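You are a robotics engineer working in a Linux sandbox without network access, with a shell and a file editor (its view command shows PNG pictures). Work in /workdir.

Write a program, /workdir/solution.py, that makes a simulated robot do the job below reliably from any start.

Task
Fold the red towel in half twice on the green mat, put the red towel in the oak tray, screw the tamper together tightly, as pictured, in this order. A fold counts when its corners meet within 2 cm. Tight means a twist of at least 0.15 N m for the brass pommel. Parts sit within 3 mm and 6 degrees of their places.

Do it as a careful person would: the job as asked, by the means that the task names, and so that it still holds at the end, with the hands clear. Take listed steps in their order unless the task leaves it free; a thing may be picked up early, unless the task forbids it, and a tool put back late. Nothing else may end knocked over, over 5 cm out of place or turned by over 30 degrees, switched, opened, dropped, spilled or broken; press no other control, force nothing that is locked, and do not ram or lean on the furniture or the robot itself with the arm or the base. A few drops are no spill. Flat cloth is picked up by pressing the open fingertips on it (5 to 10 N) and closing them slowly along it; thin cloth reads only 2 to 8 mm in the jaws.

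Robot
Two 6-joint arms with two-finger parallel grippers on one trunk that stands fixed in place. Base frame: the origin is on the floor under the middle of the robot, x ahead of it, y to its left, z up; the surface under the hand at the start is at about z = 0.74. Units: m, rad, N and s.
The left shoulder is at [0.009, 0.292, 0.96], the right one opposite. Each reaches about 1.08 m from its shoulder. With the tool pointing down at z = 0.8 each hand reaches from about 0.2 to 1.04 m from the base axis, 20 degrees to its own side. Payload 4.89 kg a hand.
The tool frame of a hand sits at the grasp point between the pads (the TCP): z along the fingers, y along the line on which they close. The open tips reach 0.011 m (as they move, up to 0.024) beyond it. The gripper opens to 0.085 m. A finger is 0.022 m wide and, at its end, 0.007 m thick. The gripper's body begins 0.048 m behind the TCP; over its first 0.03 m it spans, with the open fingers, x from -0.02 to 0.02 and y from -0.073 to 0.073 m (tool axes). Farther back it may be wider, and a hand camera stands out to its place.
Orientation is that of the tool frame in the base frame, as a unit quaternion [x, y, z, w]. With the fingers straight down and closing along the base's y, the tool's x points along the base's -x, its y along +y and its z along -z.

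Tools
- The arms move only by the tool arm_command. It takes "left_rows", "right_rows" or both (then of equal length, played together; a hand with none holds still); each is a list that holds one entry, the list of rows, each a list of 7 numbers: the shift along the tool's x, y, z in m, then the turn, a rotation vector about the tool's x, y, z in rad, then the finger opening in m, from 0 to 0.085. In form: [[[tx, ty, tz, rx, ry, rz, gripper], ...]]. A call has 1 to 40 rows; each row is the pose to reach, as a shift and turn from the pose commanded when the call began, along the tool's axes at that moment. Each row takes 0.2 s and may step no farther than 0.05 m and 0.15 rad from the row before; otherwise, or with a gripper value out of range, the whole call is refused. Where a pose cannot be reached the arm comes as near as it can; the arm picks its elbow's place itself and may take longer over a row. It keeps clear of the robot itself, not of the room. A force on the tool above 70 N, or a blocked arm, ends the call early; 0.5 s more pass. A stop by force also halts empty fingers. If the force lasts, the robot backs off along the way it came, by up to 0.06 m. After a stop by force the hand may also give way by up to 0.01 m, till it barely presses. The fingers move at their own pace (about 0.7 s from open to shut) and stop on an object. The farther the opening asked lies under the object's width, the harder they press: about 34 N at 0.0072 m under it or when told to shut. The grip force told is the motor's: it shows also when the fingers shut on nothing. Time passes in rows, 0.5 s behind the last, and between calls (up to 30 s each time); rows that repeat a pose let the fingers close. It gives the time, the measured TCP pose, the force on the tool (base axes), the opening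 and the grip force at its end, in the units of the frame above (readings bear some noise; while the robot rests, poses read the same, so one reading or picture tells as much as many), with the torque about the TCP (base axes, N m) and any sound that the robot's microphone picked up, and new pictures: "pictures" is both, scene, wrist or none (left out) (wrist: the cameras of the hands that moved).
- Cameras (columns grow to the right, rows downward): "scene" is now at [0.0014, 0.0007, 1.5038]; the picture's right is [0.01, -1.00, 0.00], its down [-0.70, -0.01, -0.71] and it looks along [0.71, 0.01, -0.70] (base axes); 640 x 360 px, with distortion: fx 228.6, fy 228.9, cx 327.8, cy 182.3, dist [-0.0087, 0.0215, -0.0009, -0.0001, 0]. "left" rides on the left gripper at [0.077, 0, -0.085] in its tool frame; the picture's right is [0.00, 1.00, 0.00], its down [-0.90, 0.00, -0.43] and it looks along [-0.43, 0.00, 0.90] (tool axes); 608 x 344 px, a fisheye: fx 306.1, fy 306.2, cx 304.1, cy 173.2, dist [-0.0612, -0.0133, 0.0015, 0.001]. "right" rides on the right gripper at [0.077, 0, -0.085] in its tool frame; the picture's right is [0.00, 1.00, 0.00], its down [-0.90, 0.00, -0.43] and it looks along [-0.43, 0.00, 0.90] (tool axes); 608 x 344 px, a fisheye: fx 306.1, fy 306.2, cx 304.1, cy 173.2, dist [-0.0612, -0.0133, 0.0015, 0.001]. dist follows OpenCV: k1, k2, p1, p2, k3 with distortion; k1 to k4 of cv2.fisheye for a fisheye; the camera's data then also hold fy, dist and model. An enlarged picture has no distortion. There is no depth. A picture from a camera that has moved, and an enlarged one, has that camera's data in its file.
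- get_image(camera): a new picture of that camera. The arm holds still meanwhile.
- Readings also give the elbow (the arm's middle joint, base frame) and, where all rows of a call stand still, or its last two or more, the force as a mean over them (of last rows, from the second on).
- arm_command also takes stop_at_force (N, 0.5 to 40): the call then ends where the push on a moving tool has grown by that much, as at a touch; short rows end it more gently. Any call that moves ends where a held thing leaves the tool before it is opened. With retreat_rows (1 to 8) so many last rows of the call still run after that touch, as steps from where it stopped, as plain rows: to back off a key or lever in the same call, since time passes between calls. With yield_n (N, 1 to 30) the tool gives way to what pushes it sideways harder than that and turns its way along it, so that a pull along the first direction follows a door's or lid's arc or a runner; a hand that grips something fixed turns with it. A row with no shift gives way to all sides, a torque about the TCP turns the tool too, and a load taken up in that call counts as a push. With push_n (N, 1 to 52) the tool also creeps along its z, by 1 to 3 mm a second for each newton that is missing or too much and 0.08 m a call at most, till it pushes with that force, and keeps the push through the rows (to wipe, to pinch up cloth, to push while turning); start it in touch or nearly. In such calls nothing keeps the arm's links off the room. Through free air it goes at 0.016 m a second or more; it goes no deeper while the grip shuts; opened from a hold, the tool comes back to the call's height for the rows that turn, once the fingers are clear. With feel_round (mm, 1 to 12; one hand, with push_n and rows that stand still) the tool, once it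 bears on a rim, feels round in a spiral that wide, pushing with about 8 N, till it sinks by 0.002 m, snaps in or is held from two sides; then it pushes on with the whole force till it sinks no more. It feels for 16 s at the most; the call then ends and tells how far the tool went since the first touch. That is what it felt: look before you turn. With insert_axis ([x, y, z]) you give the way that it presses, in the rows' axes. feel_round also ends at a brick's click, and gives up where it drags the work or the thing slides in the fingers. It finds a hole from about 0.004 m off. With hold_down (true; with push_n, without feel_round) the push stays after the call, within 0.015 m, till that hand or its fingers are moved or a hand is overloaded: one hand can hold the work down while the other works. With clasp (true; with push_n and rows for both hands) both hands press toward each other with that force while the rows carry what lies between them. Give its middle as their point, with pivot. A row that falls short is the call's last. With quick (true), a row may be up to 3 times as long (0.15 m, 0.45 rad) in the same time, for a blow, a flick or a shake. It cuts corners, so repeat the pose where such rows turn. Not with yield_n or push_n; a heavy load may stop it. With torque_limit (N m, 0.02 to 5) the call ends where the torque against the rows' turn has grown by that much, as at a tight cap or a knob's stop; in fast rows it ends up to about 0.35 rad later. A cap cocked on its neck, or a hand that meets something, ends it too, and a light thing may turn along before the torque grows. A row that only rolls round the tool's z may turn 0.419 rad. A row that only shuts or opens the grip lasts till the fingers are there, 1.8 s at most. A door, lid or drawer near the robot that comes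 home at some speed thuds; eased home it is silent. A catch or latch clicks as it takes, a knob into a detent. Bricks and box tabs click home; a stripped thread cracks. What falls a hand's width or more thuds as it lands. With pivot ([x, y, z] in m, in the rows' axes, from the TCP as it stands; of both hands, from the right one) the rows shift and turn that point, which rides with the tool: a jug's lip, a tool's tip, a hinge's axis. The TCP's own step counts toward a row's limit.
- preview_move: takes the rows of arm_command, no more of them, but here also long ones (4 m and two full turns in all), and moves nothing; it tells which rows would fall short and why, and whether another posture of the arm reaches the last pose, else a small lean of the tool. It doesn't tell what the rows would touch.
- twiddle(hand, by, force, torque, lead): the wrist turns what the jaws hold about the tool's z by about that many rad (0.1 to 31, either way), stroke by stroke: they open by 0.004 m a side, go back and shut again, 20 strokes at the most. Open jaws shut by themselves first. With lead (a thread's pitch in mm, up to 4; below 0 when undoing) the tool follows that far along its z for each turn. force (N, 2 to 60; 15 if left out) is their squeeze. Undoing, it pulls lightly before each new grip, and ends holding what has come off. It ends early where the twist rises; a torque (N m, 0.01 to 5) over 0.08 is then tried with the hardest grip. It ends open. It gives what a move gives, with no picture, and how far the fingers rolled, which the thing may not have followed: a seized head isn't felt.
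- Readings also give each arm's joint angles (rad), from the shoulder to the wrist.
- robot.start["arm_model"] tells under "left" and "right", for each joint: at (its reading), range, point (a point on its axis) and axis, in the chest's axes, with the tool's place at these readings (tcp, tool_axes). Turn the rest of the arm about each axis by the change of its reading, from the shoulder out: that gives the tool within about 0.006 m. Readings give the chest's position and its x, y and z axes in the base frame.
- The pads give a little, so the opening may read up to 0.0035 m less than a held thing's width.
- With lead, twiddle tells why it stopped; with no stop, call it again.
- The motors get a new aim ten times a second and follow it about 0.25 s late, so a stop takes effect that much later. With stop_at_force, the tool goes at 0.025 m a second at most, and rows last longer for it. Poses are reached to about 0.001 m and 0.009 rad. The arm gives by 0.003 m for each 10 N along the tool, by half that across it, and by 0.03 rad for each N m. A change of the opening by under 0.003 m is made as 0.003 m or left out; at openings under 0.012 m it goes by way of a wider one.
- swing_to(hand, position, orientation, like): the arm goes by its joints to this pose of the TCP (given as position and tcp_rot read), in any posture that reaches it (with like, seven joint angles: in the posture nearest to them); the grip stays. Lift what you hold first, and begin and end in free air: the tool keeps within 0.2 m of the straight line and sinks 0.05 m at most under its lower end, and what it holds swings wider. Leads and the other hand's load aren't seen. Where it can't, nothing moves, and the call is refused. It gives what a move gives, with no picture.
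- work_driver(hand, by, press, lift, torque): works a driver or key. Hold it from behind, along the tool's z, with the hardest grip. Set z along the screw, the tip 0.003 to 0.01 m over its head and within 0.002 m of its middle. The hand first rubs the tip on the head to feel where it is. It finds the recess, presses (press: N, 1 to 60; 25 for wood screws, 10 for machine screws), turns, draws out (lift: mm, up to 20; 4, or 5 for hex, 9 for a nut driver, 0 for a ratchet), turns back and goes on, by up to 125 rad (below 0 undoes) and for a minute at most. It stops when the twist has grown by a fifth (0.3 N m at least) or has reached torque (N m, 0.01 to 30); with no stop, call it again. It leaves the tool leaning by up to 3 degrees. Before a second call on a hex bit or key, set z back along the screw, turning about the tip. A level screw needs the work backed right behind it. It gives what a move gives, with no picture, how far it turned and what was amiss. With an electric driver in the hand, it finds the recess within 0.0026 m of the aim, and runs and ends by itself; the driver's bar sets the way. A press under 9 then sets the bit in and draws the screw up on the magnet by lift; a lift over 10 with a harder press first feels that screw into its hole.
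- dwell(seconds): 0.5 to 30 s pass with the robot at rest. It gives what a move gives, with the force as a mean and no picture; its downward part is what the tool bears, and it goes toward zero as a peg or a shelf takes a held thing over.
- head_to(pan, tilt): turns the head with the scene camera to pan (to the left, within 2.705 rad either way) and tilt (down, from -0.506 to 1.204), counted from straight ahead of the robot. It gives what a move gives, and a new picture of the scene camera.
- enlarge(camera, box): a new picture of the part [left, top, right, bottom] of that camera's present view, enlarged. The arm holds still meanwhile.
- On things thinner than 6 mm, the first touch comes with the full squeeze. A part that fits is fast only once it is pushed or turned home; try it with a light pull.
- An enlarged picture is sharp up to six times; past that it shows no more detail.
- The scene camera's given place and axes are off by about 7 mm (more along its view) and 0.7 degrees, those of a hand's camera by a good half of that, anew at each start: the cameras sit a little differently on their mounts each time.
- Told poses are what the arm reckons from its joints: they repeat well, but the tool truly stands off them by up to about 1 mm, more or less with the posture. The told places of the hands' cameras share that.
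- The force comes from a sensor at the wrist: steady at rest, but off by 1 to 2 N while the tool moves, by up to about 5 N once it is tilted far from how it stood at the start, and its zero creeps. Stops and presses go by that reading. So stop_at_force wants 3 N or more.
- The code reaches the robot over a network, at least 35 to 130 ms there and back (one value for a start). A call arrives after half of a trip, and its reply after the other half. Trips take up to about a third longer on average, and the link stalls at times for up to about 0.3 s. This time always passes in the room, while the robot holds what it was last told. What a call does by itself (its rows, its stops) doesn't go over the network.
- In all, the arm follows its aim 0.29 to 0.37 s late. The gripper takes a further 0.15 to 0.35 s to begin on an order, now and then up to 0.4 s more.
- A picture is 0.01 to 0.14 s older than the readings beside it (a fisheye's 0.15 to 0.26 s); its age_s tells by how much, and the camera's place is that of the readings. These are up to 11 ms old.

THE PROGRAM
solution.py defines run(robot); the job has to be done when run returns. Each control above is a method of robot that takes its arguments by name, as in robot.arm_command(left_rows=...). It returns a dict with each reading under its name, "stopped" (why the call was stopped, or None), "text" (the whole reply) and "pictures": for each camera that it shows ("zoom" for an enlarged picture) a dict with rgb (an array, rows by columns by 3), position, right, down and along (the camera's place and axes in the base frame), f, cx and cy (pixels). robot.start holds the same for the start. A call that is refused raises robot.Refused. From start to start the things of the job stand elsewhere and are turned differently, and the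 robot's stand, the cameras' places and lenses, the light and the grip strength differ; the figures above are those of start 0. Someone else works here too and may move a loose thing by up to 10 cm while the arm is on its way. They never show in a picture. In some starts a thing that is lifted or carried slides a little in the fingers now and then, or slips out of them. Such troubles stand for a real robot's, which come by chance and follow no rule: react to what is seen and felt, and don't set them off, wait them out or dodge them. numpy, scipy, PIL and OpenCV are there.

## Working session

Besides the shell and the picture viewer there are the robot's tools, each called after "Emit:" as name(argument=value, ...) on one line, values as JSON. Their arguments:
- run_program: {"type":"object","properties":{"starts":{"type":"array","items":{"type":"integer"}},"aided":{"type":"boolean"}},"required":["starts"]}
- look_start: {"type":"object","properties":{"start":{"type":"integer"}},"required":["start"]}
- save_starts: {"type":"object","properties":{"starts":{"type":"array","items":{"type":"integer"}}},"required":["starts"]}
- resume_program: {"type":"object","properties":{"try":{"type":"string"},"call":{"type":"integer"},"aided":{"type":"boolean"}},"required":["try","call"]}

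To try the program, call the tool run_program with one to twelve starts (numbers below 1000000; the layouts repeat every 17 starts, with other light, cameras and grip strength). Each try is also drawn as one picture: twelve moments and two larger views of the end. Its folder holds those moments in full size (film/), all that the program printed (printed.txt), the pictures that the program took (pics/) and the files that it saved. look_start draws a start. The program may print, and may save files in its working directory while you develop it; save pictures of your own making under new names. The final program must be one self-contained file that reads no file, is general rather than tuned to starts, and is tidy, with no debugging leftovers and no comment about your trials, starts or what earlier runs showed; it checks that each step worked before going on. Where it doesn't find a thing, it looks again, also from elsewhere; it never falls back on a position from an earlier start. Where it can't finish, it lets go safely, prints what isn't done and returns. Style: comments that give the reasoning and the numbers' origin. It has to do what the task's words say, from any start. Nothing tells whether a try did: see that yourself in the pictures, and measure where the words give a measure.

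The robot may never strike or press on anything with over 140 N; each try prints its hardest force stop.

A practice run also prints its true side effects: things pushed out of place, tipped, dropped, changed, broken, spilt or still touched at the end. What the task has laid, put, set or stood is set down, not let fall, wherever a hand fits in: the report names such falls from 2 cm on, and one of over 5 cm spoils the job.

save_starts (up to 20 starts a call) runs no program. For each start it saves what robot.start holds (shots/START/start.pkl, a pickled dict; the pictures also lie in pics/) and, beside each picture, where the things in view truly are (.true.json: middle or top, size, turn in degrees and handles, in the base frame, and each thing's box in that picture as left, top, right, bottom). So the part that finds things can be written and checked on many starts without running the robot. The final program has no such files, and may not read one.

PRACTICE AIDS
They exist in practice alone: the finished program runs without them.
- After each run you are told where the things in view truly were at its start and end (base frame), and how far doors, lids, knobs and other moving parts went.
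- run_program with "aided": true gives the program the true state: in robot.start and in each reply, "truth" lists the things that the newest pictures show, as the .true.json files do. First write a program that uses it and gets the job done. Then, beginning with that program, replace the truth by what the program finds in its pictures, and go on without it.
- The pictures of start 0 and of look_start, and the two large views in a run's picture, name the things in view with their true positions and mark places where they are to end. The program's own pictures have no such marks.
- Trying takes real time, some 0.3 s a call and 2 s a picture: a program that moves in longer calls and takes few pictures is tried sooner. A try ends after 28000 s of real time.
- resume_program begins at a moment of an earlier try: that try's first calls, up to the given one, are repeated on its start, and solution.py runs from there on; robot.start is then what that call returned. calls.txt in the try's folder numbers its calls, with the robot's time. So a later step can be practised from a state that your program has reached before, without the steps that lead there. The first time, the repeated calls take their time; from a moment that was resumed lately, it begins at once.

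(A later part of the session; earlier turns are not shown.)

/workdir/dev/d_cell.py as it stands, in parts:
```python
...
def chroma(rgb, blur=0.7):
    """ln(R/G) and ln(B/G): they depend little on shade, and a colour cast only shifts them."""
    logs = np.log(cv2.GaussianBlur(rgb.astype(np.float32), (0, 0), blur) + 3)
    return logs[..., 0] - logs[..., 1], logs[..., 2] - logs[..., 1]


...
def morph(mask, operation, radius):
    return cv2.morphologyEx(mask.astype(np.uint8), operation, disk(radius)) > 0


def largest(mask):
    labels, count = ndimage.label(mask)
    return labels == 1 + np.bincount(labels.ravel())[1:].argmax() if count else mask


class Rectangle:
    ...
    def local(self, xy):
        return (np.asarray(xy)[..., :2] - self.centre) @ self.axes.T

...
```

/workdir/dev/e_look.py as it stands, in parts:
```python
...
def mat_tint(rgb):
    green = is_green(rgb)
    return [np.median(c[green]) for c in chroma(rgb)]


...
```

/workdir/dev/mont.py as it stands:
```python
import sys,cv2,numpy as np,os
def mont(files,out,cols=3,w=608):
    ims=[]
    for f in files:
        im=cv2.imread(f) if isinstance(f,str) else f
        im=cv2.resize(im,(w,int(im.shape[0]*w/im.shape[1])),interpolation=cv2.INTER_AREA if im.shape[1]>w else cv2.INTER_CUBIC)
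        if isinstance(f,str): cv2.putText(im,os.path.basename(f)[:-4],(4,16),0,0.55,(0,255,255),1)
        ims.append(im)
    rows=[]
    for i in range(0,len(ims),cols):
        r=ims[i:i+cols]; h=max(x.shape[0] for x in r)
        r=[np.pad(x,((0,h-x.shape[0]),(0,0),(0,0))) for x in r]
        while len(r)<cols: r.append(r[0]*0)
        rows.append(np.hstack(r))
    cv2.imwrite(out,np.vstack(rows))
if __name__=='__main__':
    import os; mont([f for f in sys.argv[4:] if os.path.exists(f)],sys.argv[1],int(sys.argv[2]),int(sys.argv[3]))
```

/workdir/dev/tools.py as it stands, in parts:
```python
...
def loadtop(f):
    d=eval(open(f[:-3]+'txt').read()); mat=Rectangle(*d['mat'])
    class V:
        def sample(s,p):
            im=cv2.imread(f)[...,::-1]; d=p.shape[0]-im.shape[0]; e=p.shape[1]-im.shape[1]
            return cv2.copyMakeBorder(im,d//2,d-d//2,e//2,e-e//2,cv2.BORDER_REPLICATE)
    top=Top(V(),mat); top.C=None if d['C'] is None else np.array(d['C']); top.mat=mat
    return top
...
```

View /workdir/m.png

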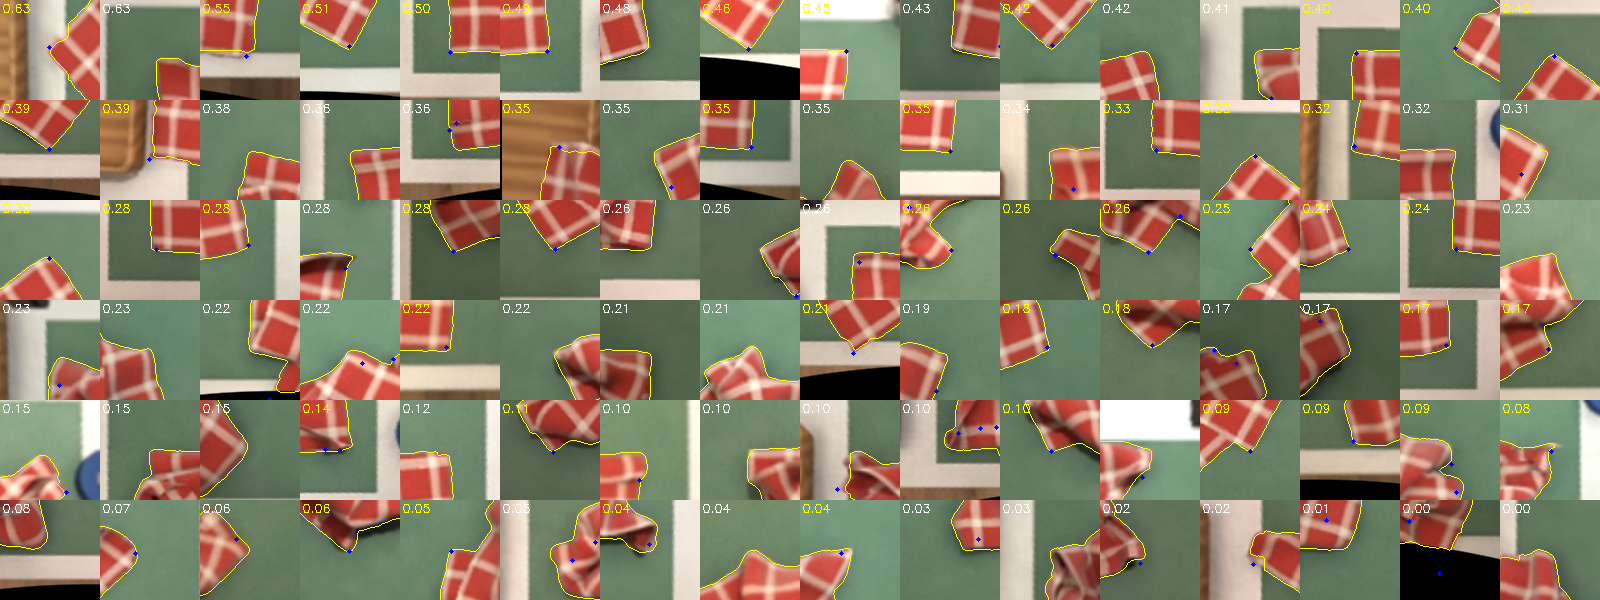

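```bash
cd /workdir; cat > dev/ctest2.py <<'EOF'
exec(open('/workdir/dev/tools.py').read())
out=[]
for f in sorted(glob.glob('runs/007_start*/d*_sheet.jpg')):
    im=cv2.imread(f)[...,::-1]; s=im[:,:im.shape[1]//2].copy()
    r,b=np.array(chroma(s))-np.reshape(mat_tint(s),(2,1,1))
    m=largest(morph(morph((r>0.55)&(b>-0.15),cv2.MORPH_CLOSE,4),cv2.MORPH_OPEN,1))
    print(f[5:25],np.round(mat_tint(s),2),np.median(s[m],0),np.round(np.percentile(r[m],[25,50,75]),2),np.round(np.percentile(b[m],[10,50]),2))
    g=(255*(s/255.)**0.5).astype(np.uint8); cv2.drawContours(g,cv2.findContours(m.astype(np.uint8),0,1)[0],-1,(0,0,255),1); out.append(g[...,::-1])
while len(out)%9: out.append(out[0]*0)
cv2.imwrite('m.png',np.vstack([np.hstack(out[i:i+9]) for i in range(0,len(out),9)]))
EOF
python3 dev/ctest2.py; cat dev/h_parts.py | sed -n 1,60p
```

```text
007_start0/d004_shee [-0.15 -0.25] [66. 27. 19.] [0.77 0.94 1.22] [-0.24 -0.05]
007_start0/d007_shee [-0.14 -0.26] [65. 27. 18.] [0.76 0.92 1.21] [-0.19 -0.05]
007_start1/d003_shee [-0.2  -0.21] [81. 39. 30.] [0.75 0.91 1.21] [-0.22 -0.02]
007_start1/d008_shee [-0.2  -0.21] [71. 33. 24.] [0.76 0.89 1.13] [-0.2  -0.05]
007_start2/d003_shee [-0.18 -0.31] [68. 30. 19.] [0.75 0.91 1.16] [-0.23 -0.04]
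007_start2/d006_shee [-0.19 -0.3 ] [73. 33. 22.] [0.74 0.91 1.19] [-0.27 -0.05]
007_start2/d009_shee [-0.19 -0.3 ] [83. 43. 30.] [0.69 0.8  0.98] [-0.24 -0.  ]
007_start3/d002_shee [-0.22 -0.21] [63. 30. 23.] [0.76 0.91 1.18] [-0.2  -0.03]
007_start3/d005_shee [-0.22 -0.21] [63. 28. 20.] [0.79 0.93 1.19] [-0.2  -0.07]
007_start4/d002_shee [-0.25 -0.23] [69. 35. 25.] [0.74 0.88 1.14] [-0.23 -0.06]
007_start4/d007_shee [-0.25 -0.23] [71. 37. 27.] [0.73 0.87 1.12] [-0.2  -0.06]
007_start5/d004_shee [-0.24 -0.21] [57. 24. 17.] [0.79 0.96 1.23] [-0.22 -0.05]
007_start5/d007_shee [-0.24 -0.21] [57. 23. 16.] [0.77 0.96 1.27] [-0.24 -0.06]
007_start6/d004_shee [-0.17 -0.26] [83. 40. 31.] [0.71 0.85 1.06] [-0.1   0.02]
007_start6/d007_shee [-0.17 -0.26] [79. 38. 28.] [0.72 0.85 1.06] [-0.14 -0.02]
007_start7/d003_shee [-0.17 -0.26] [84. 36. 25.] [0.76 0.93 1.18] [-0.18 -0.04]


# ---------------------------------------------------------------------------- seeing the tamper's parts

class Part:
    """A turned part. Its sizes, given in mm, were measured in close pictures and with the jaws.
    pieces: convex pieces from the foot up, each a list of (height, radius).
    bores: radius of the dark hole in its foot and in its top.
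    hold: the height at which it is gripped.
    colour: a test on ln(R/G) and ln(B/G), less those of the white table."""

    def __init__(self, name, pieces, bores, hold, colour):
        self.name, self.colour, self.hold = name, colour, hold / 1000
        self.pieces, self.bores = [np.array(p) / 1000 for p in pieces], np.array(bores) / 1000
        self.profile = np.vstack(self.pieces)
        self.height, self.radius = self.profile.max(0)
        self.width = 2 * np.interp(self.hold, *self.profile.T)

    def coloured(self, rgb, white):
        return self.colour(*(tint - own for tint, own in zip(chroma(rgb), white)))

    def axes(self):
        """The ways it can come to rest: upright, on its head, or lying on its longest side."""
        if len(self.pieces) > 1 or self.height < self.radius:
            return [UP]
        rise = np.diff(self.profile, axis=0)
        rise = heading(rise[rise[:, 0].argmax()])
        return [UP, -UP] + [at(bearing(a) * np.cos(rise), np.sin(rise)) for a in np.arange(0, 6.28, np.pi / 12)]


DISC = Part("tamping disc", [[(0, 24.5), (14.5, 24.5)], [(15, 9), (24, 9)], [(24, 4), (74, 4)]], (0, 0), 33,
            lambda red, blue: (abs(red) < 0.15) & (abs(blue - 0.02) < 0.22))
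COLLAR = Part("blue collar", [[(0, 29), (9, 29), (10, 28)]], (10, 10), 5,
              lambda red, blue: (red < -0.14) & (blue > 0.04))
GRIP = Part("walnut grip", [[(0, 12.5), (23.5, 17), (34.5, 17), (36, 15)]], (4.5, 4.5), 29,
            lambda red, blue: (red > 0.05) & (red < 0.8) & (blue > -0.6) & (blue < 0.15))
POMMEL = Part("brass pommel", [[(0, 16.5), (1, 17), (14, 17), (16.5, 12), (18, 3)]], (4.5, 0), 7,
              lambda red, blue: (blue < -0.3) & (red > -0.22 * blue) & (red < 0.6))     # redder than yellow paint


class Sight:
    """A part at rest on the level `floor`; `point` is where its axis passes between the jaws."""

    def __init__(self, part, xy, floor, axis=UP, score=0.0):
        self.part, self.floor, self.axis, self.score = part, floor, axis, score
        self.raised = floor - MAT if floor > MAT else 0.0
        heights, radii = part.profile.T
        lowest = ((heights - part.hold) * axis[2] - radii * np.hypot(*axis[:2])).min()
        self.point, self.upright, self.lying = at(xy, floor - lowest), axis[2] > 0.9, abs(axis[2]) < 0.5

    def drawing(self, origin, z, res):
        """The part as a camera at `origin` sees it against the level z, centred on `point`:
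        1 and 2 for the sides and faces that it turns to the camera, 3 for its bore."""
        across = unit(np.cross(self.axis, [0.3, 1, 0]))
        turn = np.linspace(0, 2 * np.pi, 40)[:, None]
        circle = np.cos(turn) * across + np.sin(turn) * np.cross(self.axis, across)

        def cells(rings):
            points = np.vstack([self.point + (h - self.part.hold) * self.axis + r * circle for h, r in rings])
            flat = origin + (points - origin) * (z - origin[2]) / (points[:, 2:] - origin[2])
```

View /workdir/m.png

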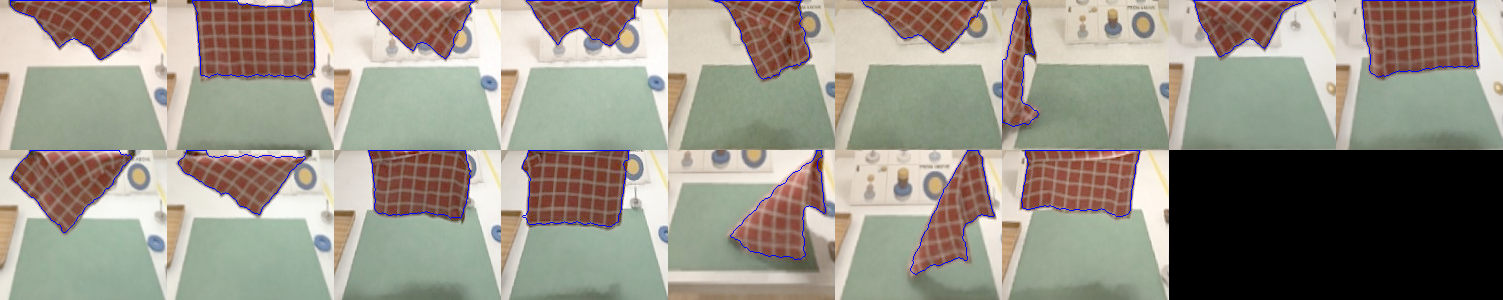

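```bash
cd /workdir; cat > dev/ctest3.py <<'EOF'
exec(open('/workdir/dev/tools.py').read())
for s in range(8):
    t=loadtop(f'runs/007_start{s}/k001.png')
    r,b=np.array(chroma(t.rgb))-np.reshape(mat_tint(t.rgb),(2,1,1)); L=t.mat.local(t.plan.xy)
    P=lambda m:(np.round(np.percentile(r[m],[5,50,95]),2).tolist(),np.round(np.percentile(b[m],[5,50,95]),2).tolist(),np.median(t.rgb[m],0).astype(int).tolist())
    print(s,'oak',*P((abs(L[...,0]-0.02)<0.04)&(L[...,1]>0.29)),'white',*P((abs(L[...,0]+0.163)<0.006)&(abs(L[...,1])<0.2)),'red',*P(t.red))
EOF
python3 dev/ctest3.py; sed -n 60,180p dev/h_parts.py | grep -n "def \|LOG\|SAVE"; sed -n 140,407p dev/i_tamper.py | grep -n "def \|LOG\|SAVE\|ST(\|SEEN"; cat dev/exp10.txt
```

```text
0 oak [0.56, 0.58, 0.62] [-0.28, -0.25, -0.23] [159, 104, 64] white [0.26, 0.27, 0.28] [0.14, 0.15, 0.16] [205, 185, 172] red [0.74, 1.19, 1.36] [-0.04, 0.05, 0.12] [164, 55, 46]
1 oak [0.54, 0.55, 0.58] [-0.29, -0.25, -0.23] [191, 130, 79] white [0.17, 0.17, 0.27] [0.14, 0.24, 0.24] [0, 0, 0] red [0.73, 1.03, 1.29] [-0.04, 0.06, 0.12] [188, 72, 59]
2 oak [0.57, 0.59, 0.62] [-0.27, -0.24, -0.22] [130, 85, 49] white [0.18, 0.18, 0.29] [0.14, 0.28, 0.28] [0, 0, 0] red [0.74, 1.13, 1.34] [-0.0, 0.06, 0.12] [130, 45, 35]
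3 oak [0.55, 0.57, 0.6] [-0.28, -0.25, -0.23] [170, 118, 72] white [0.25, 0.26, 0.29] [0.14, 0.15, 0.17] [219, 207, 192] red [0.74, 1.15, 1.31] [0.02, 0.06, 0.12] [172, 63, 53]
4 oak [0.56, 0.58, 0.61] [-0.32, -0.29, -0.26] [167, 120, 72] white [0.26, 0.27, 0.3] [0.13, 0.15, 0.17] [205, 202, 189] red [0.74, 1.12, 1.3] [-0.01, 0.06, 0.12] [173, 67, 57]
5 oak [0.56, 0.58, 0.61] [-0.33, -0.29, -0.26] [165, 112, 66] white [0.26, 0.27, 0.28] [0.14, 0.15, 0.16] [226, 212, 198] red [0.74, 1.1, 1.34] [-0.04, 0.07, 0.12] [195, 73, 62]
6 oak [0.55, 0.57, 0.6] [-0.29, -0.26, -0.23] [170, 120, 73] white [0.23, 0.26, 0.29] [0.14, 0.16, 0.23] [207, 197, 181] red [0.73, 1.07, 1.31] [0.0, 0.07, 0.13] [175, 70, 59]
7 oak [0.55, 0.57, 0.6] [-0.28, -0.25, -0.23] [180, 121, 71] white [0.25, 0.27, 0.28] [0.14, 0.15, 0.16] [229, 209, 185] red [0.74, 1.07, 1.31] [-0.04, 0.06, 0.12] [191, 71, 57]
7:        def fill(rings, label):
21:def edge_field(channels, faint):
32:    def __init__(self, view, white, part, centre, half, res, raised):
41:    def blobs(self):
48:        def mean(image, zone, wave=1):
58:    def likeness(self, sight, margin):
64:        def mean(image, weights, total=None):
85:def fit(patches, sight, axes, reach):
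97:def in_sight(view, points):
103:def sightings(cell, views, part, axes, raised=0.0):
11:        SEEN(self.cell, [view], 'near', [seen])
14:    def odds(self, sight):
22:    def axes(self, part):
26:    def find(self, *looks):
34:            SEEN(self.cell, self.views, 'over', sorted(sights, key=lambda s: -self.odds(s)))
44:    def free_spot(self, wish, sight, probes=((0, 0),)):
62:    def grip(self, sight, yaw, nod, parts=None):
72:        ST(arms, 'gripped', sight.part)
74:    def shift(self, sight, goal, rot, lift):
87:        ST(arms, 'set down', part)
90:    def bring(self, sight, spot, lift):
101:    def look_again(self, sight):
107:    def stand_up(self, sight, wish):
130:    def centre(self, sight, parts=None):
141:        ST(arms, 'centred', sight.part)
146:    def stand_stack(self):
158:    def shoulder(self):
164:        ST(arms, f'shoulder {height*1000:.1f}', *PARTS[:self.count + 1])
168:    def feel_stack(self):
182:    def put_on(self, part):
203:        ST(arms, f'on: short {short*1000:.1f} miss {np.round(miss*1000,1)}', part, DISC)
207:            ST(arms, f'felt: short {short*1000:.1f}', part, DISC)
216:    def pommel_pose(self, foot, yaw):
219:    def screw_down(self):
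230:            ST(arms, 'rolled', POMMEL, DISC)
241:    def tighten(self):
247:        def beside(back, lift):
259:                LOG(reply['text'].split('\n')[-1])
267:        ST(arms, 'tightened', POMMEL, DISC, COLLAR)
TN={DISC:'tamping disc',COLLAR:'blue levelling collar',GRIP:'walnut tamper grip',POMMEL:'brass pommel'}
def ST(arms,tag,*parts):
    if not arms.reply.get('pictures'): arms.go('right',pictures='wrist')
    r=arms.reply; TRUE(r,'x'); P=np.array(r['right_position']); seen={t['name'] for t in r.get('truth',[])}
    LOG(f"[{r['clock']:.0f}s/{_time.time()-_T0:.0f}]",tag,np.round(P*1000).astype(int).tolist(),'w',round(arms.width('right')*1000,1),'Fz',round(arms.force('right')[2],1),'Tz',r['right_torque'][2],
        *[x for p in parts for t in [_TRUTH.get(TN[p])] if t for x in (p.name[-6:]+('' if TN[p] in seen else '(old)'),np.round((np.array(t['centre'])-P)*1000).astype(int).tolist(),int(t['yaw']),'tilt',t['tilt'])],'STOP '+str(r['stopped'])[:120] if r['stopped'] and 'as much as was asked' not in r['stopped'] else '')
def dump(cell):
    arms=cell.arms; t=TRUE(arms.reply,'red towel'); p=np.array(t['centre']); tr=cell.mat.point(0,0.335)
    arms.arrive({'left':arms.pose('left',at(p,0.9),np.pi/2*-1,0.085),'right':arms.pose('right',at(cell.mat.point(-0.1,-0.3),1.0),0,0.085)},pictures='wrist')
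    p=np.array(TRUE(arms.reply,'red towel')['centre'])
    arms.go('left',*arms.pose('left',at(p,0.9),-np.pi/2,0.085)); arms.go('left',*arms.pose('left',at(p,0.77),-np.pi/2,0.085)); arms.go('left',gap=0,settle=4)
    arms.follow({'left':arms.pose('left',at(p,1.0),-np.pi/2,0)},{'left':arms.pose('left',at(tr,1.0),0,0)},{'left':arms.pose('left',at(tr,0.82),0,0)})
    arms.go('left',gap=0.06,settle=3); arms.go('left',*arms.pose('left',at(tr-[0.05,0],1.0),0,0.085),settle=1,pictures='wrist')
    LOG('towel',TRUE(arms.reply,'red towel')['centre'])
_K=[0]
def RECORD(cell,views,tag):
    TRUE(cell.arms.reply,'x'); _K[0]+=1
    with open(f'v{_K[0]:03d}_{tag}.txt','w') as f: f.write(repr(dict(mat=[cell.mat.centre.tolist(),cell.mat.half.tolist(),float(cell.mat.yaw)],truth={p.name:_TRUTH.get(n) for p,n in TN.items()},leaflet=_TRUTH.get('leaflet'),
        views=[dict(position=v.origin.tolist(),right=v.axes[0].tolist(),down=v.axes[1].tolist(),along=v.axes[2].tolist(),f=float(v.focal[0]),fy=float(v.focal[1]),cx=float(v.centre[0]),cy=float(v.centre[1]),dist=v.dist.tolist(),model='fisheye') for v in views])))
    for i,v in enumerate(views): cv2.imwrite(f'v{_K[0]:03d}_{tag}_{i}.png',v.rgb[...,::-1])
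def SEEN(cell,views,tag,sights):
    if not sights: return
    p=sights[0].part; RECORD(cell,views,p.name[-4:].strip()+'_'+tag); t=_TRUTH.get(TN[p])
    LOG('  ',tag,p.name[-6:],*[('U' if s.upright else 'L' if s.lying else 'I')+f"{s.score:.2f} e{np.linalg.norm(s.point[:2]-t['centre'][:2])*1000 if t else -1:.0f}" for s in sights[:3]],'tilt',t and t['tilt'])
def run(robot):
    cell=Cell(robot); arms=cell.arms; TRUE(robot.start,'x'); cell.survey(); dump(cell)
    try:
        Tamper(cell).build(); LOG('DONE')
    except Trouble as t: LOG('TROUBLE',t)
```

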